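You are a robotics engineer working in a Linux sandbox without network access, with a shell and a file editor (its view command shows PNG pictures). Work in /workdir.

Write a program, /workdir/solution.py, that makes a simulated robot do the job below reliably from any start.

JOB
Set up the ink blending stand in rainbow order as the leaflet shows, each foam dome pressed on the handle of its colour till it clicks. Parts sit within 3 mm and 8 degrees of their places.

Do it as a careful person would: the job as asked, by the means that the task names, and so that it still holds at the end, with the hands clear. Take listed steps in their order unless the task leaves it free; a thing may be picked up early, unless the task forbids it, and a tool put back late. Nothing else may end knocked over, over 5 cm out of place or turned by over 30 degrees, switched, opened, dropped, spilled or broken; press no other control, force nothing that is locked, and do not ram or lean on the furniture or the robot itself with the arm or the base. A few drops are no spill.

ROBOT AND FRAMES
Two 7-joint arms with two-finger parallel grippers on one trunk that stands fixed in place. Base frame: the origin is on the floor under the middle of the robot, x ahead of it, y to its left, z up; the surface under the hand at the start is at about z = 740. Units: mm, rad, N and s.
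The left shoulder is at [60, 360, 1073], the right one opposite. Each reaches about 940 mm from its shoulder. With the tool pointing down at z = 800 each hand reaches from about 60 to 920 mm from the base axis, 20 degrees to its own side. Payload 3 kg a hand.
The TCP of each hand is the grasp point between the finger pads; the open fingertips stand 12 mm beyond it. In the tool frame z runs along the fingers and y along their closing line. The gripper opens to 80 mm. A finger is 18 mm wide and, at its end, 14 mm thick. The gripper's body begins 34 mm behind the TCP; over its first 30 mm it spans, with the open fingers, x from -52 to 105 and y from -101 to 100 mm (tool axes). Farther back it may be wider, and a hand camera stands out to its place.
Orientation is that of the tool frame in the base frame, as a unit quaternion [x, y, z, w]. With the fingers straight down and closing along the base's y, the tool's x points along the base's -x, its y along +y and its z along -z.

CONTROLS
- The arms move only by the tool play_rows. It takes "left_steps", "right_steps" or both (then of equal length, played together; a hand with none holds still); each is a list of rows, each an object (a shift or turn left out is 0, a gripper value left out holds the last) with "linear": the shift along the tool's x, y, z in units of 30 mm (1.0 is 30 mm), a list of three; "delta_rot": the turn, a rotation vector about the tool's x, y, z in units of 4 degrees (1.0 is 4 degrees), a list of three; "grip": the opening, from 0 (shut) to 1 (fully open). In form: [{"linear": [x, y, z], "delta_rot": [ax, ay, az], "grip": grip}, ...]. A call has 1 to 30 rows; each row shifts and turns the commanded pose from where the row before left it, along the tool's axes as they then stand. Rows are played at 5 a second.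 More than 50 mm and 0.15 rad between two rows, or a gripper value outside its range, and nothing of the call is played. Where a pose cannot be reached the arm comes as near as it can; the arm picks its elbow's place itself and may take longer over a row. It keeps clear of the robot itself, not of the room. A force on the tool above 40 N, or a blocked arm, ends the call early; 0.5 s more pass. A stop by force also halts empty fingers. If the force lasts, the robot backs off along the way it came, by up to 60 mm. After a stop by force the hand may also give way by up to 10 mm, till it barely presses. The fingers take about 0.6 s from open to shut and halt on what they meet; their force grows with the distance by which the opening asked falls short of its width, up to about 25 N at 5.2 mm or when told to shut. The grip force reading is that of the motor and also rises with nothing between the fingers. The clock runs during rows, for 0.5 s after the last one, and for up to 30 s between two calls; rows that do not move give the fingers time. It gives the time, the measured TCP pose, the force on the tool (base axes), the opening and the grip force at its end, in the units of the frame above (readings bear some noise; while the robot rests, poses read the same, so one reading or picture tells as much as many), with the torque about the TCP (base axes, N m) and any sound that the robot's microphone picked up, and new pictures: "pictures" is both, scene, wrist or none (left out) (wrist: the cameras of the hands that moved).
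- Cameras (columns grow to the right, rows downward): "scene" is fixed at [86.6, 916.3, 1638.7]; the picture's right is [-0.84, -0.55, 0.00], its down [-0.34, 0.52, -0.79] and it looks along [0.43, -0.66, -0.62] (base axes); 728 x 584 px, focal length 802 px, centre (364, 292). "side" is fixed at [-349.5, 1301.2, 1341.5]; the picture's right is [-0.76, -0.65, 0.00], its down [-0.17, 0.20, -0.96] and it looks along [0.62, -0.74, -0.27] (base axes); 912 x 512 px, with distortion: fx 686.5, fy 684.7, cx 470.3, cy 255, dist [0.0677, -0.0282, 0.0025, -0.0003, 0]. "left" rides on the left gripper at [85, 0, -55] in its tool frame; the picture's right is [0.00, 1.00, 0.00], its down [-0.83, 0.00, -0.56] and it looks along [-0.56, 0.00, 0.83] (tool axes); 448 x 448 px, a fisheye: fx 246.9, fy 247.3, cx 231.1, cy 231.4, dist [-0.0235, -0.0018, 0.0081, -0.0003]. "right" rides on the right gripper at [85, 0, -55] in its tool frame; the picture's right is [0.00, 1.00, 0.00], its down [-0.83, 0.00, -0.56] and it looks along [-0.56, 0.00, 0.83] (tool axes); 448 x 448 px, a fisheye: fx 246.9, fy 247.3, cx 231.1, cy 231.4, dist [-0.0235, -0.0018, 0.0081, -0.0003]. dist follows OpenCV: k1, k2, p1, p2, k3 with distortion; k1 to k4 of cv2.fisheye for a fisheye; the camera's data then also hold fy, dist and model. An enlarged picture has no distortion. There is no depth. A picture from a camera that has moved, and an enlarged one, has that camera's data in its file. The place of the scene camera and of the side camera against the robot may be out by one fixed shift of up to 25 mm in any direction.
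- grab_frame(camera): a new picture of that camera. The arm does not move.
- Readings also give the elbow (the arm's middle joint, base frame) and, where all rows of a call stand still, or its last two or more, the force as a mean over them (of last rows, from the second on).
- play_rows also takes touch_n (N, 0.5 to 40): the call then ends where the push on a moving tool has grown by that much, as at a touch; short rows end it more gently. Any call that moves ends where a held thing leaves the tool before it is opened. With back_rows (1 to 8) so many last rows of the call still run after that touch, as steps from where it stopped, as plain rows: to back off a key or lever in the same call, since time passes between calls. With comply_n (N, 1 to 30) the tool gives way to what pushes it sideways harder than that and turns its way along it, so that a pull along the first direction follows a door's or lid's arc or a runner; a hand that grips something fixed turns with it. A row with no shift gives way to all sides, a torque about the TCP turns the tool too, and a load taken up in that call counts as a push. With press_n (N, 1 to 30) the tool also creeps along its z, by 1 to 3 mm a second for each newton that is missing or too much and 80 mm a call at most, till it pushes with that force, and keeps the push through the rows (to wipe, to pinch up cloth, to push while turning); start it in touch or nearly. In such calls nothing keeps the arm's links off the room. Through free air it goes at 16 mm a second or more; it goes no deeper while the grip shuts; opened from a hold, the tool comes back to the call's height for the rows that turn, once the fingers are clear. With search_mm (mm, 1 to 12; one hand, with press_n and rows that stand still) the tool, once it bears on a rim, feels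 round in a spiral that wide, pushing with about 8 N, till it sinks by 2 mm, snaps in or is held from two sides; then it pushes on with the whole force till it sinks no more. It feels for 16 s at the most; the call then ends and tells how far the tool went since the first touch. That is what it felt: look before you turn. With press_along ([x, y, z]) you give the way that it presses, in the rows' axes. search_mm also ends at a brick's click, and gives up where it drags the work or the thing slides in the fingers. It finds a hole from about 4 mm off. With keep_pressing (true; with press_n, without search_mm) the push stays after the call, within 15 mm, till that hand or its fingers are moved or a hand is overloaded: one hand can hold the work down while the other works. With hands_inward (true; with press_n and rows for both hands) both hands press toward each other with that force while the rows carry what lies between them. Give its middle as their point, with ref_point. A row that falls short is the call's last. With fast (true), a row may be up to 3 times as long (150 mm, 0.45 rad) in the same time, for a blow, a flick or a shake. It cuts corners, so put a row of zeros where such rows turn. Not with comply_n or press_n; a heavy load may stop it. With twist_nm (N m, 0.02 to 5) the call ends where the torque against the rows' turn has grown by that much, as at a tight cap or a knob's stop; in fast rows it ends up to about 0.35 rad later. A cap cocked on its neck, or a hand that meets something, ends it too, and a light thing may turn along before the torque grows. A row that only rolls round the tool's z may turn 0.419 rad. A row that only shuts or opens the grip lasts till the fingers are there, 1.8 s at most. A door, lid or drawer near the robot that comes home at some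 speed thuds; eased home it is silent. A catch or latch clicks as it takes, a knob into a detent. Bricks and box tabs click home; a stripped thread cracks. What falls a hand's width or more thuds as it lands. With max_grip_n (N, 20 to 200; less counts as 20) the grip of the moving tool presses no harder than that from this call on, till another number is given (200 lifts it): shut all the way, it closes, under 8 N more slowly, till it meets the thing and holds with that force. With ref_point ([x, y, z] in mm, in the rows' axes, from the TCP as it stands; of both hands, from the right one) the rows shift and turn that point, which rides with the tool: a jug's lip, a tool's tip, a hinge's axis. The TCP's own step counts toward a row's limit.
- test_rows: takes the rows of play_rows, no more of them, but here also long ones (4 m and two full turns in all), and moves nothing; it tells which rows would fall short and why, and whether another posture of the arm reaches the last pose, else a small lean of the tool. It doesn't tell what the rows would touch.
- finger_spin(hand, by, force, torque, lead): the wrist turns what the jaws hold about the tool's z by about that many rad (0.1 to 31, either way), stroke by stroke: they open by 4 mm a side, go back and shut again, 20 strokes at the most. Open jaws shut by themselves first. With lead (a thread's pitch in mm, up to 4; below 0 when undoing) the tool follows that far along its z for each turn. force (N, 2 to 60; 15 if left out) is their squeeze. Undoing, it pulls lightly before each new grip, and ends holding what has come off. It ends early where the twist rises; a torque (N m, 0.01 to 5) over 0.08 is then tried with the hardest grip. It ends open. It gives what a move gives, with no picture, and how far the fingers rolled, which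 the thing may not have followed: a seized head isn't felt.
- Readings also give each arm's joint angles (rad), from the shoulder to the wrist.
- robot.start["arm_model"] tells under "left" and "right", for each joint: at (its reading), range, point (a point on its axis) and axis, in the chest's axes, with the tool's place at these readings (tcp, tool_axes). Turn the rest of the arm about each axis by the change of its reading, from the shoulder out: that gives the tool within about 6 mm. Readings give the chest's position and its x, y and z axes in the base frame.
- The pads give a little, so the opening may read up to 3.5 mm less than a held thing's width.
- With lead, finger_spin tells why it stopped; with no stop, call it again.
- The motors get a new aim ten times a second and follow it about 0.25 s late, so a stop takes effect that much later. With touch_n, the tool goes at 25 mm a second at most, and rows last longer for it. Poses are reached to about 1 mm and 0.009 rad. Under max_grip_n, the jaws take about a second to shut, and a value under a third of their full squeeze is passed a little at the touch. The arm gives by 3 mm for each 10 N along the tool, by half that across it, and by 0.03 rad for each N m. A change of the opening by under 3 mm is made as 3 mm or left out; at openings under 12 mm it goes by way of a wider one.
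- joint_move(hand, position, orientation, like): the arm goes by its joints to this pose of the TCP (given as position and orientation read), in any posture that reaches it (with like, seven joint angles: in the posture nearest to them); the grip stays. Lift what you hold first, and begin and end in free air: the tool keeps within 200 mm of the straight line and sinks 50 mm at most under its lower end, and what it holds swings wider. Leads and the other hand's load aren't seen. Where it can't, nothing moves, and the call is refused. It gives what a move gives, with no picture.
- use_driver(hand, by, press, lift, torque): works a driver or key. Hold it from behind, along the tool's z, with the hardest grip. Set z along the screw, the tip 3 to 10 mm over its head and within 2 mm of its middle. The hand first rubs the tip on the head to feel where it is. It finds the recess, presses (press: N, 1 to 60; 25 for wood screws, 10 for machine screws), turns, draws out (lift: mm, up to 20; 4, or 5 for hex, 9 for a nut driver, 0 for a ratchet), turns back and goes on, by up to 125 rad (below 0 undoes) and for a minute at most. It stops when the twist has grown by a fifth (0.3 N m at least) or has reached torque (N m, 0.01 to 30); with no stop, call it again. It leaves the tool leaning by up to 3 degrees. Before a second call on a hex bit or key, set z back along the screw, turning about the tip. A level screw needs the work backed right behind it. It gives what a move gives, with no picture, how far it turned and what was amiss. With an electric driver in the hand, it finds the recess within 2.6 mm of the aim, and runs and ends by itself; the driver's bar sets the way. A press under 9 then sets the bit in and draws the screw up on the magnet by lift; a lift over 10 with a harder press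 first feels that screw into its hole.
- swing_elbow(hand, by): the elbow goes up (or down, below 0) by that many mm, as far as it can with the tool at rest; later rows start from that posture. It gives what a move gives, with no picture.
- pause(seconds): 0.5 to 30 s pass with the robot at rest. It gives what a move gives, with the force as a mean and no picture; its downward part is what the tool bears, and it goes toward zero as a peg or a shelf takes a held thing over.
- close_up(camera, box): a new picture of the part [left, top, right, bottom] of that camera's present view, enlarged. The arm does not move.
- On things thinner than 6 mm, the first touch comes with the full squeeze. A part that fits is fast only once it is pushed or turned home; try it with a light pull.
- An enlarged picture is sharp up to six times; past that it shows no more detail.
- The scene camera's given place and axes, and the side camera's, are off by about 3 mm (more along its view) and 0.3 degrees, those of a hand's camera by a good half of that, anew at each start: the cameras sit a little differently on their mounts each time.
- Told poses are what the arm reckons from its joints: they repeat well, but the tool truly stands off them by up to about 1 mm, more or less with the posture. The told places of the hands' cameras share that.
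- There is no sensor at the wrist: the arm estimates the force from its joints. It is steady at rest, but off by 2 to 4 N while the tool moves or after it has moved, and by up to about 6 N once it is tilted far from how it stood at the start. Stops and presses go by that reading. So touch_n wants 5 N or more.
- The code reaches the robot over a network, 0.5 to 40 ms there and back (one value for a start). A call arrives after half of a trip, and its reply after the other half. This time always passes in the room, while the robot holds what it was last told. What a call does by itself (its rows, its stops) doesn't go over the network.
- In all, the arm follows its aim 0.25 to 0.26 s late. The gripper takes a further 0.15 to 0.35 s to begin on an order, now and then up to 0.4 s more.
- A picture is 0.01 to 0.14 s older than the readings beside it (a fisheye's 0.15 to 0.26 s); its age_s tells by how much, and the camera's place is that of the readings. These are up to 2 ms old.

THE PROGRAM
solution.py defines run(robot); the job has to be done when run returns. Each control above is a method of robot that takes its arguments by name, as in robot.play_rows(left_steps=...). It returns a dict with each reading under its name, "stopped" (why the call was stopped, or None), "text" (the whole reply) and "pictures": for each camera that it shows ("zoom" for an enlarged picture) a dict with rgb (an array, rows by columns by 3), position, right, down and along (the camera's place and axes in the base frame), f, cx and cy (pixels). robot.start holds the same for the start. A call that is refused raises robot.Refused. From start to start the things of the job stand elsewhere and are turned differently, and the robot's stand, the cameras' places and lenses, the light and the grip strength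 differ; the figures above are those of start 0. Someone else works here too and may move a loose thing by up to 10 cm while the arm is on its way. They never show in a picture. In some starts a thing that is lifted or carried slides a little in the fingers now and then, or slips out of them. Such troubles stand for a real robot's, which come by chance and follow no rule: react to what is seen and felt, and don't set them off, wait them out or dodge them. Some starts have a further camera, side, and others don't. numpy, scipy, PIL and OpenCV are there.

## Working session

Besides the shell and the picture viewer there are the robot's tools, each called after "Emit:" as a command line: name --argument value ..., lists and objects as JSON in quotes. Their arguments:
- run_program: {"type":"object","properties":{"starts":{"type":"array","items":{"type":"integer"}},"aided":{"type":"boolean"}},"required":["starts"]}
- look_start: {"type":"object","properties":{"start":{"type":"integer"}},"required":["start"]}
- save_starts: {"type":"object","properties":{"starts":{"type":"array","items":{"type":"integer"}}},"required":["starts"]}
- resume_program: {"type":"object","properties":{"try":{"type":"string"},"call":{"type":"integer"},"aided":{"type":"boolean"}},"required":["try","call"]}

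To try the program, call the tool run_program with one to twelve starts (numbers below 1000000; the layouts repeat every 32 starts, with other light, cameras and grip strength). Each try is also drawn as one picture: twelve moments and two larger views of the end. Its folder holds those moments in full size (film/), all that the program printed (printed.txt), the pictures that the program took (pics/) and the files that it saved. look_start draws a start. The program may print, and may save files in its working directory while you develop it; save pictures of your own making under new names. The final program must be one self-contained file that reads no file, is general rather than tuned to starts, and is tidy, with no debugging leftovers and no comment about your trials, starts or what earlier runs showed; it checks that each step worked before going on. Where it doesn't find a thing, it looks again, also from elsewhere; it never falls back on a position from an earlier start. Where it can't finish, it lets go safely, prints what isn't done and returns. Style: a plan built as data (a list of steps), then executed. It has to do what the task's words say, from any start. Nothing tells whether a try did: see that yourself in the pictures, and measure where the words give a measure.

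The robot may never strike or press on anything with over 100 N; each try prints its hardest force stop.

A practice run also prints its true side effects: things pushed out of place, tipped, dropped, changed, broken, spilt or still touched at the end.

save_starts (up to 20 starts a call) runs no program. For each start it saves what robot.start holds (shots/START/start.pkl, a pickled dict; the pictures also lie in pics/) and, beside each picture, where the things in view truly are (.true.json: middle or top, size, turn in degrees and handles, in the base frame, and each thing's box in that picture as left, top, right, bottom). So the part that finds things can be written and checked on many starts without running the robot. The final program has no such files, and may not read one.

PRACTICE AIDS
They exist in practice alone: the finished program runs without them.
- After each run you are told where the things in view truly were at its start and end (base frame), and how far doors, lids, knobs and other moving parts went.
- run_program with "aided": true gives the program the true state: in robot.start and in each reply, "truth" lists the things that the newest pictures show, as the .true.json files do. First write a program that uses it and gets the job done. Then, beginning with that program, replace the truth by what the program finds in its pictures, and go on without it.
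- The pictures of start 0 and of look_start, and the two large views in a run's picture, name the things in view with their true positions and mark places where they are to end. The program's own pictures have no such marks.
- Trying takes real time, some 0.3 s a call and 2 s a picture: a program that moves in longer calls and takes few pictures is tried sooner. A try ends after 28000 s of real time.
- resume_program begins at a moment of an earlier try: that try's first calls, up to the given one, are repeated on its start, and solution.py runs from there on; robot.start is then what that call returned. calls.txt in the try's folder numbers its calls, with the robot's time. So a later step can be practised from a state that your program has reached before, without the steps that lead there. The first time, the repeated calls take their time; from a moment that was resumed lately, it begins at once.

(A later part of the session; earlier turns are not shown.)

```bash
cd /workdir && cat src/60_job.py
```

```text
# ---------------------------------------------------------------- the job

# Where the hands stop to look over the table: x, y of the left, y of the right, z, outward lean in degrees.
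SWEEP = ((470, 350, -250, 1030, 0), (600, 350, -250, 1030, 0), (720, 350, -250, 1000, 18),
         (720, 50, -540, 1000, 18), (600, 50, -540, 1030, 0), (470, 50, -540, 1030, 0))
HIGH, LOW = 90.0, 30.0                              # heights over a grasp from which the part is looked at
MEETING = np.array([520.0, 0, 980])                 # where a part is passed from hand to hand
NUDGES = (0, 1.1, -1.1, 2, -2, 3, -3)               # aims, in turn, along the tool's x, which sight tells least well


@dataclass
class Load:
    """A part in an arm's fingers, with the tool's pose in its frame and its own pose when it was taken."""
    arm: Arm
    part: Part
    hold: np.ndarray
    source: np.ndarray

    @property
    def pose(self):
        return self.arm.pose @ np.linalg.inv(self.hold)

    def lumps(self):
        return replace(self.part, pose=self.pose).lumps(1.06)


class Job:
    def __init__(self, robot):
        self.robot, self.readings = robot, dict(robot.start)
        self.arms = [Arm(robot, side, self.readings) for side in ("left", "right")]
        self.world = World()
        self.load = None
        self.last_arm = self.arms[0]
        self.troubles = (Setback, robot.Refused)

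    # ------------------------------------------------------------ getting about

    def route(self, arm, target):
        """Waypoints to a pose: up, in from the leaflet and the wall, across, out again and down."""
        here = arm.pose
        if alike(at_height(here, 0), at_height(target, 0), 30, 20):
            level = max(here[2, 3], target[2, 3])
            return [at_height(here, level), at_height(target, level), target]
        corners = [here, self.inside(arm, here), self.inside(arm, target), target]
        level = self.carrying_height(corners) if self.holds(arm) else CRUISE
        return [at_height(corner, max(corner[2, 3], level)) for corner in corners] + [target]

    def carrying_height(self, corners):
        """How high the hand has to pass these poses with its load, which is not to fall far if it slips."""
        arm, corners = self.load.arm, [at_height(corner, CRUISE) for corner in corners]
        poses = np.array([pose for pair in zip(corners, corners[1:]) for pose in arm.line(*pair, 20)])
        held = carry(np.linalg.inv(self.load.hold), self.load.part.shape.skin[::3])
        points = carry_all(poses, np.vstack([HAND, finger_points(arm.width), held]))
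        things = np.concatenate(self.world.things())
        near = (np.linalg.norm(things[:, None, :2] - poses[::2, :2, 3], axis=-1) < 120).any(1)
        over_things = things[near, 2].max(initial=TABLE) - points[..., 2].min()
        return CRUISE + min(max(over_things, Relief(self.world.solids()).overlap(points, 9).max()) + 18, 0)

    def inside(self, arm, pose):
        """The nearest pose in which the hand hangs straight down and is free to turn."""
        x, y, z = pose[:3, 3]
        foot = arm.shoulder * [1, 1, 0]
        span = np.array([min(x, self.world.leaflet[0, 3] - 110), max(y, self.world.right_wall + 150), 0]) - foot
        span = unit(span) * np.clip(np.linalg.norm(span), 290, 760)
        return frame(foot + span + Z * z, attitude(np.zeros(3), arm.yaw(pose)))

    def travel(self, arm, target, opening=None):
        self.make_way_for(arm)
        self.last_arm = arm
        arm.go(*self.route(arm, target), opening=opening)
        arm.keep_elbow_up()

    def other(self, arm):
        return self.arms[arm is self.arms[0]]

    def holds(self, arm):
        return self.load is not None and self.load.arm is arm

    def retire(self, arm):
        """Bring an arm to its rest, by its joints if need be."""
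        if not alike(arm.pose, arm.rest, 10, 10):
            try:
                arm.go(*self.route(arm, arm.rest), opening=None if self.holds(arm) else 80)
            except Stuck:
                if arm.lowest < TABLE + TALLEST:
                    raise
                arm.swing_to(arm.rest)

    def unwind(self, arm):
        if arm.wound_up:
            self.retire(arm)
            arm.swing_to(arm.rest)

    def make_way_for(self, arm):
        self.retire(self.other(arm))
        if not self.holds(arm):
            self.unwind(arm)

    def first_in_reach(self, options):
        """The best option that the arm can really get to and away from, or None."""
        failed = []
        for option in options:
            if len(failed) < 14 and not any(f.arm is option.arm and alike(f.pose, option.pose, 4, 9) for f in failed):
                self.make_way_for(option.arm)
                if option.arm.can_follow(self.route(option.arm, option.pose) + [at_height(option.pose, CRUISE)]):
                    return option
                note("    out of reach:", describe(option))  # dev
                failed.append(option)
        return None

    # ------------------------------------------------------------ looking

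    def sweep(self, shift=0.0):
        """Pictures of the whole table, each with the arm that took it."""
        views = []
        for x, left, right, z, lean in SWEEP:
            goals = [frame((x - shift, y + shift, z), attitude(-Y * lean * DEG, 0)) for y in (left, right)]
            count = max(len(arm.line(arm.pose, goal)) for arm, goal in zip(self.arms, goals))
            steps = {arm.side + "_steps": rows_between([arm.pose] + arm.line(arm.pose, goal, count=count)) + STILL
                     for arm, goal in zip(self.arms, goals)}
            reply = self.robot.play_rows(pictures="wrist", **steps)
            self.readings.update(reply)
            for arm in self.arms:
                arm.last_view = arm.view(reply["pictures"][arm.side])
                views.append((arm, arm.last_view))
        return views

    def nearest_arm(self, place):
        return min(self.arms, key=lambda arm: np.linalg.norm(place - arm.shoulder))

    def face(self, arm, place, roll):
        """Bring the hand's camera to look at a place, from the side that this roll of the hand gives if it can."""
        ahead = arm.bearing(place) - arm.sign * 45 * DEG
        spot = self.inside(arm, at_height(frame(place - turn(Z * (ahead + roll)) @ X * 70, DOWN), CRUISE))[:3, 3]
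        roll = np.clip(wrap(np.arctan2(*(place - spot)[1::-1]) - ahead), -135 * DEG, 135 * DEG)
        pose = frame(spot, attitude(np.zeros(3), ahead + roll))
        if self.first_in_reach([Option(0, arm, pose)]):
            self.travel(arm, pose, 80)
        return alike(arm.pose, pose, 10, 10)

    def find_stand(self, failure=Setback):
        """Look all over the table for the stand."""
        for shift in (40, -25):
            self.park()
            if self.world.find_stand([view for _, view in self.sweep(shift)]):
                return
        raise failure("the stand is not to be seen")

    def locate(self, part, views):
        """Find a part by studying, from three sides, the places where the views show something like it."""
        places = self.world.find_parts([part], views)
        if part.pose is not None:
            places.insert(0, part.middle)
        elif part.kind == "dome":
            places = self.world.find_rings(views)[:2] + places
        tried = []
        for place in places:
            if len(tried) < 4 and not part.studied and all(np.linalg.norm(place - other) > 45 for other in tried):
                tried.append(place)
                arm = self.nearest_arm(place)
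                views = [arm.look_closely(place, 75) for roll in (-100, 0, 100) if self.face(arm, place, roll * DEG)]
                self.world.find_upset(part, views, place)
                note("    studied", part, r1(place, 0), len(views), "sup", [r1(f[1], 2) for f in self.world.dbg[1:]], part.pose is not None and (r1(part.middle), r1(part.pose[:3, 2], 2)))  # dev

    def hunt(self, part):
        """Look for a lost part: around where it last was, and then all over the table."""
        if part.last_place is not None:
            arm = self.nearest_arm(part.last_place)
            self.travel(arm, self.inside(arm, frame((*part.last_place[:2], 1010), DOWN)), 80)
            self.locate(part, [arm.look()])
        for shift in (0, 40):
            if part.pose is None:
                self.park()
                self.locate(part, [view for _, view in self.sweep(shift)])
        if part.pose is None:
            part.hunts += 1
            raise Setback(f"the {part} is not to be seen")

    def refit(self, part, view, pose, lumps=()):
        """Fit a part near a pose in one view; returns the pose and its support."""
        view = self.world.clear_view(view, carry(pose, part.shape.middle), part, lumps)
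        looks, likely = part.looks(pose), Z if tilt_of(pose) < 45 * DEG else pose[:3, 2]
        found, support = best_fit(*looks, part.leanings(pose), view, FINE, likely)
        if support < 0.85:
            start = search(*looks, [pose], (14, 14, 0), [view])[0]
            found, support = best_fit(*looks, [found, *part.leanings(start)], view, (5, 4) + FINE, likely)
        return part.respun(found, pose), support

    def observe(self, arm, part):
        """Take the part's pose from an enlarged picture and tell so; if it is not there, search for it."""
        view = arm.look_closely(part.middle, 55)
        pose, support = self.refit(part, view, part.pose)
        note("    seen", part, r1(pose[:3, 3]), "tilt", r1(tilt_of(pose) / DEG), "sup", r1(support, 2), "moved", r1(apart(pose, part.pose)))  # dev
        if part.studied and 0.35 < support < 0.75 and not alike(pose, part.pose, 6, 10):
            return True     # a poor view does not overrule the pictures from several sides
        if support < (0.55 if part.studied else 0.75):
            part.last_place = part.middle
            self.locate(part, [view, arm.look()])
            if part.pose is None:
                self.hunt(part)
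            return False
        part.pose = pointed(pose, Z) if tilt_of(pose) < (7 if part.kind == "dome" else 3) * DEG else pose
        if np.linalg.norm(part.middle - self.world.seat(part)[:3, 3]) < 45 and self.check_stand(arm.look()):
            part.done = self.world.is_seated(part)
        return True

    def check_around(self, view, place, but):
        """Find the loose things near a place again if the view does not show them where they were."""
        for other in self.world.loose_near(place, 240, but):
            clear = self.world.clear_view(view, other.middle, other, self.load.lumps() if self.load else [])
            if clear.sees(other.middle) and not clear.shows(other.colour, other.middle):
                last = other.pose
                self.world.find_parts([other], [clear])
                note("    neighbour", other, r1(last[:3, 3]), "->", None if other.pose is None else r1(other.pose[:3, 3]))  # dev
                other.pose = last if other.pose is None else other.pose

    def check_stand(self, view):
        """Fit the stand between the parts; tell whether it is about where it was."""
        cover = [lump for part in self.world.others() for lump in part.lumps(1.1)
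                 if np.linalg.norm(part.middle - self.world.stand[:3, 3]) < 330]
        before = self.world.stand  # dev
        found = self.world.fit_stand([view.hiding(cover + (self.load.lumps() if self.load else []))], self.world.stand)
        if not found or apart(before, self.world.stand) > 2.5 or self.world.dbg[1] < 0.64: note("    stand", r1(self.world.dbg[0][:3, 3] - before[:3, 3]), "sup", r1(self.world.dbg[1], 2), "x", r1(self.world.dbg[2]), found)  # dev
        return found

    def check_hold(self, view=None):
        """See how the held part sits in the fingers, and tell whether that could be made out."""
        arm, part = self.load.arm, self.load.part
        grip, before = GRIPS[part.kind], np.linalg.inv(self.load.hold)
        if arm.width < grip.empty:
            part.last_place, self.load = arm.pose[:3, 3], None
            raise Setback(f"the {part} has left the fingers")
        view = (view or arm.look_closely(carry(self.load.pose, part.shape.middle), 50)).of_held()
        narrowed = min((arm.width + 0.7) / grip.width, 1) if grip.squeeze else 1
        tool = view.tool @ np.diag([1, narrowed, 1, 1])
        looks, likely = part.looks(frame(axes=DOWN) @ before), self.load.pose[:3, 2]
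        pose, support = best_fit(*looks, part.leanings(tool @ before), view, FINE, likely)
        if support < 0.85:
            starts = [tool @ frame(shift, turn(Y * pitch * DEG)) @ before for shift, pitch in
                      product((Z * 0, Z * 7, X * 7, X * -7), (0, -15, 15, -35, 35))]
            pose, support = best_fit(*looks, [pose] + starts, view, (8, 6, 4) + FINE, likely)
        inside, level = np.linalg.inv(tool) @ pose, unit(np.cross(Y, view.tool[2, :3]))
        raw = inside  # dev
        inside = along_sight(inside, carry(np.linalg.inv(tool), view.eye), self.load.hold[:3, 3], level, 0)
        note("    hold", r1(raw[:3, 3]), r1(inside[:3, 3]), "axis", r1(inside[:2, 2] / DEG), "was", r1(before[:3, 3]), "sup", r1(support, 2), "w", arm.width)  # dev
        clear = support > (0.75 if is_upset(self.load.hold) else 0.5)
        if clear:
            self.load.hold = np.linalg.inv(part.respun(inside, before))
        return clear

    def check_seat(self, view):
        """Fit what the held part goes into or onto."""
        part = self.load.part
        if part.kind == "dome":
            handle = self.world.part("handle", part.colour)
            pose, support = self.refit(handle, view, handle.pose, self.load.lumps())
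            note("    handle", r1(carry(np.linalg.inv(self.world.seat(handle)) @ pose, [[0, 0, 0], [0, 0, 62]])), "sup", r1(support, 2))  # dev
            if support < 0.6 or not alike(pose, handle.pose, 12, 10):
                handle.done = False
                raise Setback(f"the {handle} is not as it was left")
            handle.pose = along_sight(pose, view.eye, Z * 62, Z, self.world.seat(handle)[2, 3] + 62)
        elif not self.check_stand(view):
            raise Setback("the stand cannot be made out")

    def check_part(self, part, view, slack=1.0):
        """Tell from an enlarged picture whether a part sits in its seat."""
        part.pose, support = self.refit(part, view, self.world.seat(part))
        part.done = support > 0.65 and self.world.is_seated(part, slack)
        note("    result", part, part.done, r1((np.linalg.inv(self.world.seat(part)) @ part.pose)[:3, 3]), "tilt", r1(tilt_of(part.pose) / DEG), "sup", r1(support, 2))  # dev

    # ------------------------------------------------------------ handling

    def planner(self, part, lumps=()):
        return Planner(self.world, self.arms, part, lumps)

    def choose_grasp(self, part, direct):
        option = self.first_in_reach(self.planner(part).grasps(direct))
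        if option is None:
< truncated lines 280-335 >
..."""
        costs, poses = ways(self.planner(part), arm, hold)
        costs = costs + effort(arm, poses)
        option = self.first_in_reach([Option(costs[k], arm, poses[k]) for k in np.argsort(costs)])
        note("    place", ways.__name__, option and describe(option))  # dev
        return option and option.pose

    def let_go(self):
        arm, part = self.load.arm, self.load.part
        part.pose, self.load = self.load.pose, None
        arm.grip(min(max(arm.width, GRIPS[part.kind].width) + 8, 80))
        arm.go(*[shifted(arm.pose, Z * up) for up in (5, 12, 24, 44)])

    def put_down(self, pose):
        """Set the held part down on a free spot, starting from a pose of the tool that leads there."""
        load, arm, part = self.load, self.load.arm, self.load.part
        for _ in range(3):
            goal = pose @ np.linalg.inv(load.hold)
            self.travel(arm, shifted(pose, Z * 30))
            self.check_hold()
            if alike(goal @ load.hold, pose, 6, 8):
                arm.go(shifted(goal @ load.hold, Z * 12), stride=10)
                arm.feel(shifted(goal @ load.hold, -Z * 0.5), stride=2.5)
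                self.let_go()
                part.pose = shifted(part.pose, Z * (TABLE - np.concatenate(part.lumps())[:, 2].min()))
                return
            pose = self.choose_place(Planner.standings, arm, part, load.hold)
            if pose is None:
                break
        raise Setback(f"the {part} has slid in the fingers")

    def lower_and_let_go(self):
        """Go down till the held part touches, and leave it there to be looked for again."""
        arm, part = self.load.arm, self.load.part
        arm.feel(at_height(arm.pose, TABLE + 14), stride=5)
        part.last_place = arm.pose[:3, 3]
        try:
            self.let_go()
        finally:
            part.pose = None

    def lay_down(self):
        """Lay the held part down on a free spot or where it came from, whichever way up it is."""
        load, arm = self.load, self.load.arm
        pose = self.choose_place(Planner.layings, arm, load.part, load.hold)
        if pose is None:
            pose = self.inside(arm, frame((*load.source[:2, 3], TABLE + 60), arm.pose[:3, :3]))
        self.travel(arm, shifted(pose, Z * 30))
        self.lower_and_let_go()

    def offer(self):
        """Hold the part out to the other hand; returns the pose in which that can take it."""
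        load, giver, planner = self.load, self.load.arm, self.planner(self.load.part)
        arms, planned = (giver, self.other(giver)), load.hold
        pairs = [(cost + extra, pair) for extra, hold in zip(*planner.takeovers(planned))
                 for cost, pair in meetings(arms, np.array([planned, hold]), MEETING)]
        if pairs:
            give, take = min(pairs, key=lambda rated: rated[0])[1]
            self.travel(giver, self.inside(giver, shifted(give, Y * giver.sign * 60)))
            giver.swing_to(give, INWARD_JOINTS)
            self.check_hold()
            if alike(planned, load.hold, 4, 12):
                load.hold = planned
            for hold in planner.takeovers(load.hold)[1]:
                if alike(load.pose @ hold, take, 40, 45):
                    return load.pose @ hold
        raise Setback(f"the other hand cannot get at the {load.part}")

    def hand_over(self):
        """Pass the held part to the other hand, which takes it the right way up."""
        load, giver, taker, grip = self.load, self.load.arm, self.other(self.load.arm), GRIPS[self.load.part.kind]
        take, opening = self.offer(), grip.width + 2 * GAP
        taker.swing_to(take @ frame(-Z * 130), INWARD_JOINTS)
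        taker.go(take @ frame(-Z * 60), opening=opening)
        taker.feel(take @ frame(-Z * 30), stride=5)
        taker.feel(take)
        taken = apart(taker.pose, take) < 4
        if taken:
            taker.grip(grip.squeeze)
            taken = taker.width > grip.empty
        note("    taken", taken, r1(taker.pose[:3, 3] - take[:3, 3]), taker.width, giver.width, self.readings["left_wrist_force"], self.readings["right_wrist_force"], "sight", r1(giver.pose[:3, 2], 2), r1(take[:3, 2], 2))  # dev
        if taken:
            self.load = Load(taker, load.part, np.linalg.inv(load.pose) @ taker.pose, load.source)
        free = giver if taken else taker
        free.grip(opening)
        free.go(*[free.pose @ frame(-Z * back) for back in (12, 35, 130)])
        self.rise()
        self.check_hold()
        if not taken:
            raise Setback(f"the other hand has missed the {load.part}")

    def line_up(self):
        """Hover over the seat till one picture shows the held part and its seat lined up.

        Returns the tool's goal, and how far above that the fingers have room to open.
        """
        load, arm, part = self.load, self.load.arm, self.load.part
        hover = GRIPS[part.kind].rim + 24
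        for attempt in range(5):
            pose = self.choose_place(Planner.seatings, arm, part, load.hold)
            if pose is None:
                break
            seat = self.world.seat(part)
            lift = (pose @ np.linalg.inv(load.hold) - seat)[2, 3]
            pose = shifted(pose, -Z * lift)
            if attempt and alike(shifted(pose, Z * hover), arm.pose, 2 + attempt, 2.5 * attempt):
                return pose, lift
            self.travel(arm, shifted(pose, Z * hover))
            view = arm.look_closely(seat[:3, 3] + Z * hover / 2, 62)
            if not self.check_hold(view):
                raise Setback(f"the {part} is not in the fingers as it should be")
            self.check_seat(view)
        raise Setback(f"the {part} cannot be lined up with its seat")

    def insert(self, pose):
        """Bring the held part into its seat, let go once it is caught there, and see how it sits."""
        arm, part, grip = self.load.arm, self.load.part, GRIPS[self.load.part.kind]
        self.travel(arm, shifted(pose, Z * (grip.rim + 55)))
        view = arm.look()
        if not self.check_stand(view):
            self.find_stand()
        self.check_around(view, pose[:3, 3], part)
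        arm.clicked = False
        for nudge in NUDGES:
            pose, lift = self.line_up()
            pose = shifted(pose, unit(pose[:3, 0] * [1, 1, 0]) * nudge)
            arm.settle(shifted(pose, Z * (grip.rim + 3)))
            short = arm.feel(shifted(pose, -Z * 0.5), stride=grip.rim / 6) - 0.5
            note("    down nudge", nudge, r1(arm.pose[:3, 3] - pose[:3, 3]), "F", self.readings[arm.side + "_wrist_force"], "click", arm.clicked, "w", arm.width, "lift", r1(lift))  # dev
            if short < grip.caught or arm.clicked:
                break
            arm.go(shifted(arm.pose, Z * 24), stride=8)
        else:
            raise Setback(f"the {part} does not go into its seat")
        if lift > max(short, 1):
            arm.go(shifted(arm.pose, Z * (min(lift, grip.caught) + 1 - short)))
        self.let_go()
        part.clicked = arm.clicked
        self.check_part(part, arm.look_closely(part.middle, 62))

    def deliver(self, direct):
        """Bring the held part to its seat or, if that cannot be, to a better place."""
        if is_upset(self.load.hold) and len(self.planner(self.load.part).takeovers(self.load.hold)[0]):
            self.hand_over()
        load = self.load
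        for rated, act in [(Planner.seatings, self.insert)] * direct + [(Planner.standings, self.put_down)]:
            pose = self.choose_place(rated, load.arm, load.part, load.hold)
            if pose is not None:
                return act(pose)
        return self.lay_down()

    def move(self, part, direct):
        """Take a part one move on: to its seat if `direct` and that can be done, else to a free spot."""
        note(part, "" if direct else "ASIDE", "t", self.readings["time"], "q3", [r1(a.joints[2]) for a in self.arms], "real", round(_time.time() - T0))  # dev
        if part.pose is None:
            self.hunt(part)
        grasp = self.approach(part, direct)
        if grasp:
            self.pick(part, grasp)
            self.deliver(grasp.direct)

    def clear_around(self, point, part):
        """Move aside the nearest loose part that can be taken; tell whether there was one."""
        for other in self.world.loose_near(point, 150, part):
            if self.planner(other).grasps(False):
                self.move(other, False)
                return True
        return False

    def rise(self):
        """Bring the hands clear of the things, and upright if they have met, the empty one first."""
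        for arm in sorted(self.arms, key=self.holds):
            if arm.pose[2, 3] < CRUISE - 5:
                try:
                    arm.go(shifted(arm.pose, Z * 12), at_height(arm.pose, CRUISE))
                except Stuck:
                    self.retire(arm)
            elif arm.pose[1, 2] * arm.sign < -0.3 and arm.pose[2, 3] > CRUISE + 30:
                if self.holds(arm):
                    arm.go(self.inside(arm, arm.pose))
                else:
                    arm.swing_to(arm.rest)

    def recover(self, setback):
        """After a setback: raise the hands, and set down what is still held, in ever plainer ways."""
        for attempt in range(7):
            print(f"Setback: {setback}")
            try:
                if self.load and attempt > 3:
                    self.lower_and_let_go()
                self.rise()
                if self.load:
                    self.unwind(self.load.arm)
                    self.check_hold()
                    self.deliver(False) if attempt < 2 else self.lay_down()
                elif isinstance(setback, Stuck):
                    self.park()
                return
            except self.troubles as further:
                setback = further
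        raise GiveUp(setback)

    # ------------------------------------------------------------ steps

    def survey(self):
        """Calibrate the hands' cameras and find the room, the stand and the parts."""
        shots = self.sweep()
        for arm in self.arms:
            own = [view for taker, view in shots if taker is arm]
            arm.white = table_white([view.picture for view in own])
            arm.offset = camera_offset([View(v.picture, v.tool, v.opening, np.zeros(3), arm.white) for v in own])
        views = [View(view.picture, view.tool, view.opening, arm.offset, arm.white) for arm, view in shots]
        self.world.find_room(views)
        if not self.world.find_stand(views):
            self.find_stand(GiveUp)
        self.world.find_parts(self.world.parts, views)

    def seat(self, kind, colour):
        """Bring a part into its seat, moving aside what is in the way."""
        part = self.world.part(kind, colour)
        for _ in range(6):
            if part.done or part.hunts > 1 or kind == "dome" and not self.world.part("handle", colour).done:
                return
            try:
                if not self.planner(part).seat_is_free():
                    self.clear_around(self.world.seat(part)[:3, 3], part)
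                try:
                    self.move(part, True)
                except NoWay:
                    if not self.clear_around(part.middle, part):
                        return
            except self.troubles as setback:
                self.recover(setback)

    def keep_in_reach(self, kind, colour):
        """Move a part aside if it could hardly be taken once the handles stand in the stand."""
        part = self.world.part(kind, colour)
        if part.pose is not None and not part.done and apart(part.pose, self.world.stand) < 330:
            handles = [replace(handle, pose=self.world.seat(handle)) for handle in self.world.parts
                       if handle.kind == "handle" and (kind == "dome" or handle is not part)]
            later = self.planner(part, [lump for handle in handles for lump in handle.lumps()]).grasps(False)
            now = self.planner(part).grasps(False)
            if now and (not later or later[0].cost > now[0].cost + 5):
                self.move(part, False)

    def press(self, colour):
        """Press a dome that sits on its stud with the shut fingers, harder each time, till it clicks."""
        dome = self.world.part("dome", colour)
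        if not dome.done or dome.clicked:
            return
        hold = frame(Z * (23 + 12), DOWN)
        for arm in sorted(self.arms, key=lambda arm: arm is not self.last_arm):
            pose = self.choose_place(Planner.seatings, arm, dome, hold)
            if pose is not None:
                break
        else:
            raise Setback(f"there is no way to press the {dome}")
        self.travel(arm, shifted(pose, Z * 24))
        arm.grip(0)
        arm.go(shifted(pose, Z * 7))
        dome.clicked = arm.press((15, 23, 30, 30))
        if not dome.clicked:
            raise Setback(f"the {dome} has not clicked")

    def inspect(self):
        """Look at all that should be in the stand by now."""
        for pair in np.split(np.arange(6), 3):
            place = carry(self.world.stand, [COLUMNS[pair].mean(), 0, 40])
            if not self.face(self.last_arm, place, 0):
                continue
            if not self.check_stand(self.last_arm.look()):
                self.find_stand()
                continue
            for k in pair:
                view = self.last_arm.look_closely(carry(self.world.stand, [COLUMNS[k], 10, 50]), 75)
                ink, handle, dome = (self.world.part(kind, RAINBOW[k]) for kind in SEATS)
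                for part in (ink, dome if dome.done else handle):
                    if part.done and self.world.clear_view(view, part.middle, part).sees(part.middle):
                        self.check_part(part, view, 2.0)

    def park(self):
        for arm in sorted(self.arms, key=lambda arm: arm is not self.last_arm):
            self.retire(arm)
            self.unwind(arm)


def build_plan():
    """The leaflet's steps in their order; a step that finds its work done passes, so repeats only mend."""
    inks = [("seat", "ink", colour) for colour in RAINBOW]
    handles = [("seat", "handle", colour) for colour in RAINBOW]
    domes = [step for colour in RAINBOW for step in (("seat", "dome", colour), ("press", colour))]
    room = [("keep_in_reach", kind, colour) for kind in ("dome", "handle") for colour in RAINBOW]
    return ([("survey",)] + inks * 2 + room + handles * 2 + domes * 2
            + [("inspect",)] + (inks + handles + domes) * 2 + [("park",)])


def run(robot):
    job = Job(robot)
    try:
        for step, *arguments in build_plan():
            try:
                getattr(job, step)(*arguments)
            except job.troubles as setback:
                job.recover(setback)
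    except GiveUp as reason:
        print(f"Stopped: {reason}")
    left = [str(part) for part in job.world.parts if not part.done or part.kind == "dome" and not part.clicked]
    print("Not done: " + ", ".join(left) if left else "All parts are in their places.")
```

```bash
cd /workdir && sed -n 272,340p src/60_job.py; cat dev/lib.py; cat dev/y4.py; ls runs 2>/dev/null | tail -5; ls | head -50
```

```text
    # ------------------------------------------------------------ handling

    def planner(self, part, lumps=()):
        return Planner(self.world, self.arms, part, lumps)

    def choose_grasp(self, part, direct):
        option = self.first_in_reach(self.planner(part).grasps(direct))
        if option is None:
            raise NoWay(f"there is no way to take the {part}")
        note("    grasp", describe(option))  # dev
        return option

    def approach(self, part, direct):
        """Bring the open hand just over the part, looking at it from high up and from near.

        Returns the grasp, or None if the part turns out to sit in its seat.
        """
        try:
            option, height = self.choose_grasp(part, direct), HIGH
        except NoWay:
            arm = self.nearest_arm(part.middle)
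            if self.face(arm, part.middle, 0) and self.observe(arm, part) and part.done:
                return None
            option, height = self.choose_grasp(part, direct), HIGH
        for _ in range(8):
            arm, aimed, before = option.arm, option.pose, part.pose
            self.travel(arm, shifted(aimed, Z * height), option.opening)
            if height == HIGH:
                self.check_around(arm.look(), part.middle, part)
            seen = self.observe(arm, part)
            if part.done:
                return None
            if height == LOW:
                steady = seen and alike(before, part.pose, 6, 10)
                grasp = steady and self.planner(part).follow(option, part.pose @ np.linalg.inv(before))
                if grasp:
                    return grasp
                arm.go(shifted(arm.pose, Z * (HIGH - LOW)))
            option = self.choose_grasp(part, direct)
            height = LOW if seen and option.arm is arm and alike(option.pose, aimed, 30, 29) else HIGH
        part.misses.append(option.pose)
        raise Setback(f"the {part} cannot be made out well")

    def pick(self, part, grasp):
        """Take the part that the open hand stands over, and lift it."""
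        arm = grasp.arm
        part.misses.append(grasp.pose)
        part.studied = False
        arm.settle(shifted(grasp.pose, Z * (LOW - 6)))
        if arm.feel(grasp.pose) > 2.5:
            raise Setback(f"the fingers met something on their way to the {part}")
        arm.grip(GRIPS[part.kind].squeeze)
        note("    shut", arm.width, self.readings[arm.side + "_grasp_force"], "at", r1(arm.pose[:3, 3] - grasp.pose[:3, 3]))  # dev
        if arm.width < GRIPS[part.kind].empty:
            arm.grip(grasp.opening)
            raise Setback(f"the fingers missed the {part}")
        self.load = Load(arm, part, np.linalg.inv(part.pose) @ arm.pose, part.pose)
        part.pose, part.clicked = None, False
        arm.go(*[shifted(arm.pose, Z * up) for up in (5, 12, 22, 40)])
        self.check_hold()
        part.misses.pop()

    def choose_place(self, ways, arm, part, hold):
        """The best pose for the tool out of those that a method of the planner gives, or None."""
        costs, poses = ways(self.planner(part), arm, hold)
        costs = costs + effort(arm, poses)
        option = self.first_in_reach([Option(costs[k], arm, poses[k]) for k in np.argsort(costs)])
        note("    place", ways.__name__, option and describe(option))  # dev
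        return option and option.pose
import sys; sys.path.insert(0,'/workdir/dev')
import sol as S, numpy as np, cv2, glob, os, functools
from data import *
from mont import mont
np.set_printoptions(precision=2,suppress=True,linewidth=170)
@functools.cache
def calib(run):
    d=glob.glob('/workdir/runs/%s'%run)[0]
    out={}
    for side in ('left','right'):
        ps=[pic(f) for f in sorted(glob.glob(d+'/pics/00[1-9]_%s.png'%side))][:6]
        w=S.table_white(ps)
        out[side]=(S.camera_offset([S.View(p,tool_of(p),80,np.zeros(3),w) for p in ps]),w)
    return out
def V(run,name,side,opening):
    p=rp(run+'/',name) if False else pic(glob.glob('/workdir/runs/%s/pics/%s_*.png'%(run,name))[0])
    for k in ('position','right','down','along'): p[k]=np.array(p[k])
    o,w=calib(run)[side]
    return S.View(p,tool_of(p),opening,o,w)
def frames(run):
    """(name, side, is_zoom) of the hand pictures after the survey"""
    side=None
    for f in sorted(glob.glob('/workdir/runs/%s/pics/*.png'%run),key=lambda f:int(os.path.basename(f).split('_')[0])):
        n,k=os.path.basename(f)[:-4].split('_')
        if k in('left','right'): side=k
        if int(n)>9 and k in ('left','right','zoom'): yield n,side,k=='zoom'
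def stand_true(run):
    t=truth(start_of(run))['stand']
    return S.frame((*t['centre'][:2],740),S.turn(S.Z*t['yaw']*S.DEG))
def world_of(run):
    import pickle
    f='/workdir/dev/W_%s.pkl'%run
    if os.path.exists(f): return pickle.load(open(f,'rb'))
    d='/workdir/runs/'+run; views=[]
    for side in ('left','right'):
        o,w=calib(run)[side]
        for g in sorted(glob.glob(d+'/pics/00[1-9]_%s.png'%side))[:6]:
            p=pic(g)
            for k in ('position','right','down','along'): p[k]=np.array(p[k])
            views.append(S.View(p,tool_of(p),80,o,w))
    W=S.World();W.find_room(views);W.find_stand(views);W.find_parts(W.parts,views)
    pickle.dump(W,open(f,'wb')); return W
ARMS=[S.Arm(None,s,{s+'_position':[400,y,1030],s+'_orientation':[0,1,0,0]}) for s,y in (('left',480),('right',-480))]
def why(arm,poses,relief,opening):
    P=np.array(poses)
    fingers=S.finger_points(opening); wrist=arm.wrist(P)
    fore=np.concatenate([(wrist+S.unit(arm.shoulder-wrist)*a)[:,None]+S.FOREARM for a in (0,80,160)],1)
    return np.column_stack([np.linalg.norm(wrist-arm.shoulder,axis=1),np.degrees(np.arccos(-P[:,2,2])),np.degrees(arm.roll(P)),np.degrees(arm.bend(P)),
        relief.overlap(S.carry_all(P,fingers),1.5),relief.overlap(S.carry_all(P,S.HAND),1.5),relief.overlap(S.carry_all(P,S.HAND),4.5),relief.overlap(fore,1.5)]).round()
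from lib import *
import time
for r,c in ((('025_start77','ink','yellow'),None),(('025_start80','handle','orange'),((885,163.3,749.8),(0.42,0.9,0.125)))):
    W=world_of(r[0]); p=W.part(*r[1:])
    for q in W.parts:
        if q.kind=='ink' and q is not p: q.pose=W.seat(q); q.done=True
    if c: p.pose=S.pointed(S.frame(c[0]),S.unit(np.array(c[1])))
    t=time.time(); g=S.Planner(W,ARMS,p).grasps(); print(r,len(g),time.time()-t)
    for o in g[:4]:
        h=np.linalg.inv(p.pose)@o.pose; print('  ',S.describe(o),'y in part',h[:3,1])
    if c is None:
        p.pose[:3,3]=(911.2,-543.5,739)
        for o in S.Planner(W,ARMS,p).grasps()[:3]: print('  moved',S.describe(o),(np.linalg.inv(p.pose)@o.pose)[:3,1])
026_start77
026_start80
026_start96
026_start97
026_start99
build.py
dev
old
pics
runs
shots
solution.py
src
start0
```

```bash
cd /workdir && cat src/40_arm.py; cat src/00_head.py
```

```text
# ---------------------------------------------------------------- the arms

CRUISE = 915.0
TALLEST = 95.0      # how far a finished handle stands above the table
SINKING = 18.0      # mm a row on the way down to the things, slow enough for a force stop to be gentle
CAMERA = np.array([85.0, 0, -55])
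PLAIN_JOINTS = (0.0, -0.3, 0.0, 2.5, 0.0, 1.0, -0.8)    # elbow up, with the tool down
INWARD_JOINTS = (0.5, 0.3, 0.0, 2.3, 1.8, 1.2, -1.2)    # elbow up, with the tool towards the other hand
STILL = [{"linear": [0, 0, 0]}] * 2


def attitude(lean, yaw):
    """Axes of a tool that hangs down, is turned by `yaw` and then leant by a rotation vector."""
    return turn(lean) @ turn(Z * yaw) @ DOWN


def rows_between(poses):
    steps = [np.linalg.inv(first) @ second for first, second in zip(poses, poses[1:])]
    return [{"linear": (step[:3, 3] / 30).tolist(),
             "delta_rot": (Rotation.from_matrix(step[:3, :3]).as_rotvec() / (4 * DEG)).tolist()} for step in steps]


class Arm:
    """One arm with its gripper and camera; `readings` is shared by both arms."""

    def __init__(self, robot, side, readings):
        self.robot, self.side, self.readings = robot, side, readings
        self.sign = 1 if side == "left" else -1
        self.shoulder = np.array([60, self.sign * 360, 1073])
        self.rest = frame((400, self.sign * 480, 1030), DOWN)
        self.offset, self.white = np.zeros(3), np.ones(3)
        self.last_view = None
        self.clicked = False

    @property
    def pose(self):
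        return frame(self.readings[self.side + "_position"],
                     Rotation.from_quat(self.readings[self.side + "_orientation"]).as_matrix())

    @property
    def width(self):
        return self.readings[self.side + "_width"]

    @property
    def joints(self):
        return list(self.readings[self.side + "_joint angles"])

    @property
    def wound_up(self):
        """Whether the upper arm has twisted far round; while it leans back, a little twist grows on the way out."""
        _, lean, twist = self.joints[:3]
        return abs(twist) > (0.45 if lean < 0 else 1.3)

    @property
    def lowest(self):
        """The height of the hand's lowest point."""
        return carry(self.pose, np.concatenate(HAND_BODY + finger_lumps(self.width)))[:, 2].min()

    def wrist(self, poses):
        """Where the forearm ends for these tool poses."""
        along = poses[..., :3, 2]
        flange = poses[..., :3, 3] - 207 * along
        return flange + 88 * unit(np.cross(np.cross(along, self.shoulder - flange), along))

    def bend(self, poses):
        """About how far the tool is bent down from the line of the forearm."""
        span = self.wrist(poses) - self.shoulder
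        length, outward = np.linalg.norm(span, axis=-1), unit(span * [1, 1, 0])
        at_wrist = np.arccos(np.clip((393 ** 2 + length ** 2 - 327 ** 2) / (2 * 393 * length), -1, 1))
        forearm = at_wrist + 12 * DEG - np.arcsin(span[..., 2] / length)
        return np.arctan2(-poses[..., 2, 2], (poses[..., :3, 2] * outward).sum(-1)) - forearm

    def bearing(self, place):
        return np.arctan2(place[..., 1] - self.shoulder[1], place[..., 0] - self.shoulder[0])

    def roll(self, poses):
        """The turn of the last joint from the middle of its range."""
        x, z = poses[..., :3, 0], poses[..., :3, 2]
        level = x + (z - Z) * (x[..., 2] / (1 - z[..., 2]))[..., None]
        return wrap(np.arctan2(-level[..., 1], -level[..., 0]) - self.bearing(poses[..., :3, 3]) + self.sign * 45 * DEG)

    def yaw(self, pose):
        return self.roll(pose) + self.bearing(pose[:3, 3]) - self.sign * 45 * DEG

    def line(self, start, end, stride=45.0, angle=0.13, count=1):
        """Poses from one pose to another, turning the way that the last joint can go."""
        leans = [swing(-Z, pose[:3, 2]) for pose in (start, end)]
        yaws = [self.yaw(pose) for pose in (start, end)]
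        turning = np.linalg.norm(leans[1] - leans[0]) + abs(yaws[1] - yaws[0])
        count = max(count, int(np.ceil(max(apart(start, end) / stride, turning / angle))))
        return [frame(start[:3, 3] + t * (end[:3, 3] - start[:3, 3]),
                      attitude(leans[0] + t * (leans[1] - leans[0]), yaws[0] + t * (yaws[1] - yaws[0])))
                for t in np.arange(1, count + 1) / count]

    def path(self, waypoints, stride, angle=0.13, sinking=SINKING):
        poses = [self.pose]
        for waypoint in waypoints:
            drop = poses[-1][2, 3] - waypoint[2, 3] if waypoint[2, 3] < CRUISE - 3 else 0
            poses += self.line(poses[-1], waypoint, stride, angle, max(1, int(np.ceil(drop / sinking))))
        return poses

    def can_follow(self, waypoints):
        rows = rows_between(self.path(waypoints, 400, 0.6, 400))
        return "every row is in reach" in self.robot.test_rows(**{self.side + "_steps": rows})

    def play(self, rows, **options):
        """Play any number of rows; returns why they were stopped, if they were."""
        for first in range(0, len(rows), 30):
            reply = self.robot.play_rows(**{self.side + "_steps": rows[first:first + 30]}, **options)
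            self.readings.update(reply)
            self.clicked |= any(sound in str(reply.get("heard")) for sound in ("snap", "click"))
            note_reply(self, reply)  # dev
            if reply["stopped"]:
                return reply["stopped"]
        return None

    def go(self, *waypoints, opening=None, stride=45.0):
        rows = rows_between(self.path(waypoints, stride)) + STILL
        if opening is not None:
            rows[0]["grip"] = opening / 80
        stopped = self.play(rows)
        if stopped or apart(self.pose, waypoints[-1]) > 8:
            note("    stuck", self.side, r1(self.pose[:3, 3]), "for", r1(waypoints[-1][:3, 3]), r1(self.joints))  # dev
            raise Stuck(f"the {self.side} arm did not get there: {stopped or 'out of reach'}")

    def swing_to(self, pose, joints=PLAIN_JOINTS):
        """Go through free air by the joints, into the posture nearest to these; failing that, along a line."""
        before = self.joints  # dev
        try:
            self.readings.update(self.robot.joint_move(
                hand=self.side, position=pose[:3, 3].tolist(), like=list(joints),
                orientation=Rotation.from_matrix(pose[:3, :3]).as_quat().tolist()))
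        except self.robot.Refused:
            note("    joint_move refused", self.side, r1(before), r1(pose[:3, 3], 0))  # dev
            self.go(pose)
            self.keep_elbow_up()
        note("    swung", self.side, r1(before), r1(self.joints), r1(self.pose[:3, 3], 0), "elbow", r1(self.readings[self.side + "_elbow"], 0), "t", self.readings["time"])  # dev
        if apart(self.pose, pose) > 8:
            raise Stuck(f"the {self.side} arm did not get there: {self.readings['stopped']}")

    def keep_elbow_up(self):
        """Raise an elbow that has strayed to the side, where there may be a wall."""
        sideways = unit(np.cross(Z, self.wrist(self.pose) - self.shoulder))
        if abs((self.readings[self.side + "_elbow"] - self.shoulder) @ sideways) > 90:
            before = (r1(self.readings[self.side + "_elbow"], 0), r1(self.joints), self.readings["time"], self.pose)  # dev
            self.readings.update(self.robot.swing_elbow(hand=self.side, by=200))
            note("    elbow", self.side, *before[:2], "->", r1(self.readings[self.side + "_elbow"], 0), r1(self.joints), r1(self.readings["time"] - before[2]), r1(apart(self.pose, before[3])), self.readings["stopped"])  # dev

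    def settle(self, target):
        """Go to a pose and take out what is left over sideways."""
        for _ in range(4):
            self.go(target, stride=15)
            if np.linalg.norm((self.pose - target)[:2, 3]) < 0.35:
                return

    def feel(self, target, stride=3.0):
        """Go slowly till the target or a touch; returns how far above the target the hand ended."""
        self.play(rows_between(self.path([target], stride)), touch_n=7)
        return self.pose[2, 3] - target[2, 3]

    def press(self, forces):
        """Press along the tool with one force after the other till it clicks, and back off; tell whether it did."""
        self.clicked = False
        for force in forces:
            if not self.clicked:
                self.play(STILL * 2, press_n=force)
                note("    pressed", force, r1(self.pose[:3, 3]), self.readings[self.side + "_wrist_force"], self.clicked)  # dev
        self.play(rows_between(self.path([shifted(self.pose, Z * 48)], 12)) + STILL)
        return self.clicked

    def grip(self, opening):
        """Open or shut; foam that gives way can end the call early, so it is repeated."""
        for _ in range(3):
            if not self.play([{"grip": opening / 80}]):
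                return

    def view(self, picture):
        return View(picture, self.pose, self.width, self.offset, self.white)

    def look(self):
        self.last_view = self.view(self.robot.grab_frame(camera=self.side)["pictures"][self.side])
        return self.last_view

    def look_closely(self, point, radius):
        """An enlarged picture of a ball around a point."""
        lens = self.last_view
        point = carry(lens.tool @ np.linalg.inv(self.pose), point)
        half = min(lens.focal[0] * np.arctan2(radius, np.linalg.norm(point - lens.eye)), 150)
        middle = np.clip(lens.project(point), half, len(lens.rgb) - half)
        box = [round(float(edge)) for edge in (*(middle - half), *(middle + half))]
        return self.view(self.robot.close_up(camera=self.side, box=box)["pictures"]["zoom"])

"""Set up the ink blending stand: inks into the pockets, handles into the holes, domes onto the handles.

Lengths are in mm, angles in rad, and a pose is a 4 x 4 matrix in the base frame.
"""
from copy import copy
from dataclasses import dataclass, field, replace
from functools import cached_property
from itertools import product

import cv2
import numpy as np
from scipy.spatial.transform import Rotation

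TABLE = 740.0
RAINBOW = ("red", "orange", "yellow", "green", "blue", "purple")
X, Y, Z = np.eye(3)
DOWN = np.diag([-1.0, 1.0, -1.0])
DEG = np.pi / 180


class Setback(Exception):
    """An attempt did not work out; the step is to be tried again from what is seen then."""


class Stuck(Setback):
    """An arm did not get to where it was sent."""


class NoWay(Setback):
    """The hand cannot get at a part."""


class GiveUp(Exception):
    """The job cannot be carried on."""


# ---------------------------------------------------------------- geometry

def unit(v):
    return v / (np.linalg.norm(v, axis=-1, keepdims=True) + 1e-12)


def turn(vector):
    return Rotation.from_rotvec(vector).as_matrix()


def turn_between(first, second):
    """Rotation vector, in base axes, that takes one orientation to another."""
    return Rotation.from_matrix(second[:3, :3] @ first[:3, :3].T).as_rotvec()


def swing(a, b):
    """Rotation vector of the least turn that takes direction a to direction b."""
    axis = np.cross(a, b)
    size = np.linalg.norm(axis)
    return (axis / size if size > 1e-9 else X) * np.arctan2(size, np.dot(a, b))


def wrap(angle):
    return (angle + np.pi) % (2 * np.pi) - np.pi


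def frame(place=(0, 0, 0), axes=np.eye(3)):
    pose = np.eye(4)
    pose[:3, :3], pose[:3, 3] = axes, place
    return pose


def shifted(pose, by):
    return frame(pose[:3, 3] + by, pose[:3, :3])


def at_height(pose, z):
    return shifted(pose, Z * (z - pose[2, 3]))


def carry(pose, points):
    return np.asarray(points, float) @ pose[:3, :3].T + pose[:3, 3]


def tilt_of(pose):
    return np.arccos(np.clip(pose[2, 2], -1, 1))


def apart(first, second):
    return np.linalg.norm(first[:3, 3] - second[:3, 3])


def alike(first, second, distance, degrees):
    return apart(first, second) < distance and np.linalg.norm(turn_between(first, second)) < degrees * DEG


def pointed(pose, axis):
    """The pose swung about its origin till its z points along an axis."""
    return frame(pose[:3, 3], turn(swing(pose[:3, 2], axis)) @ pose[:3, :3])


def leant(pose, pivot, lean):
    """The pose turned about a point of its own by a rotation vector in its own axes."""
    return pose @ frame(pivot, turn(lean)) @ frame(-pivot)


def around(count, offset=0.0):
    """Level directions, evenly spread."""
    return turn(np.outer((np.arange(count) + offset) * 2 * np.pi / count, Z)) @ X


def grid(*axes):
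    return np.stack(np.meshgrid(*axes, indexing="ij"), -1).astype(float)


def box_skin(low, high, spacing):
    """Points on the surface of a box."""
    points = grid(*[np.linspace(a, b, int(np.ceil((b - a) / spacing)) + 1) for a, b in zip(low, high)])
    points = points.reshape(-1, 3)
    return points[(np.isclose(points, low) | np.isclose(points, high)).any(1)]


def box_depth(points, low, high):
    """How deep points lie in a box; below 0 outside."""
    return np.minimum(points - low, high - points).min(-1)
```

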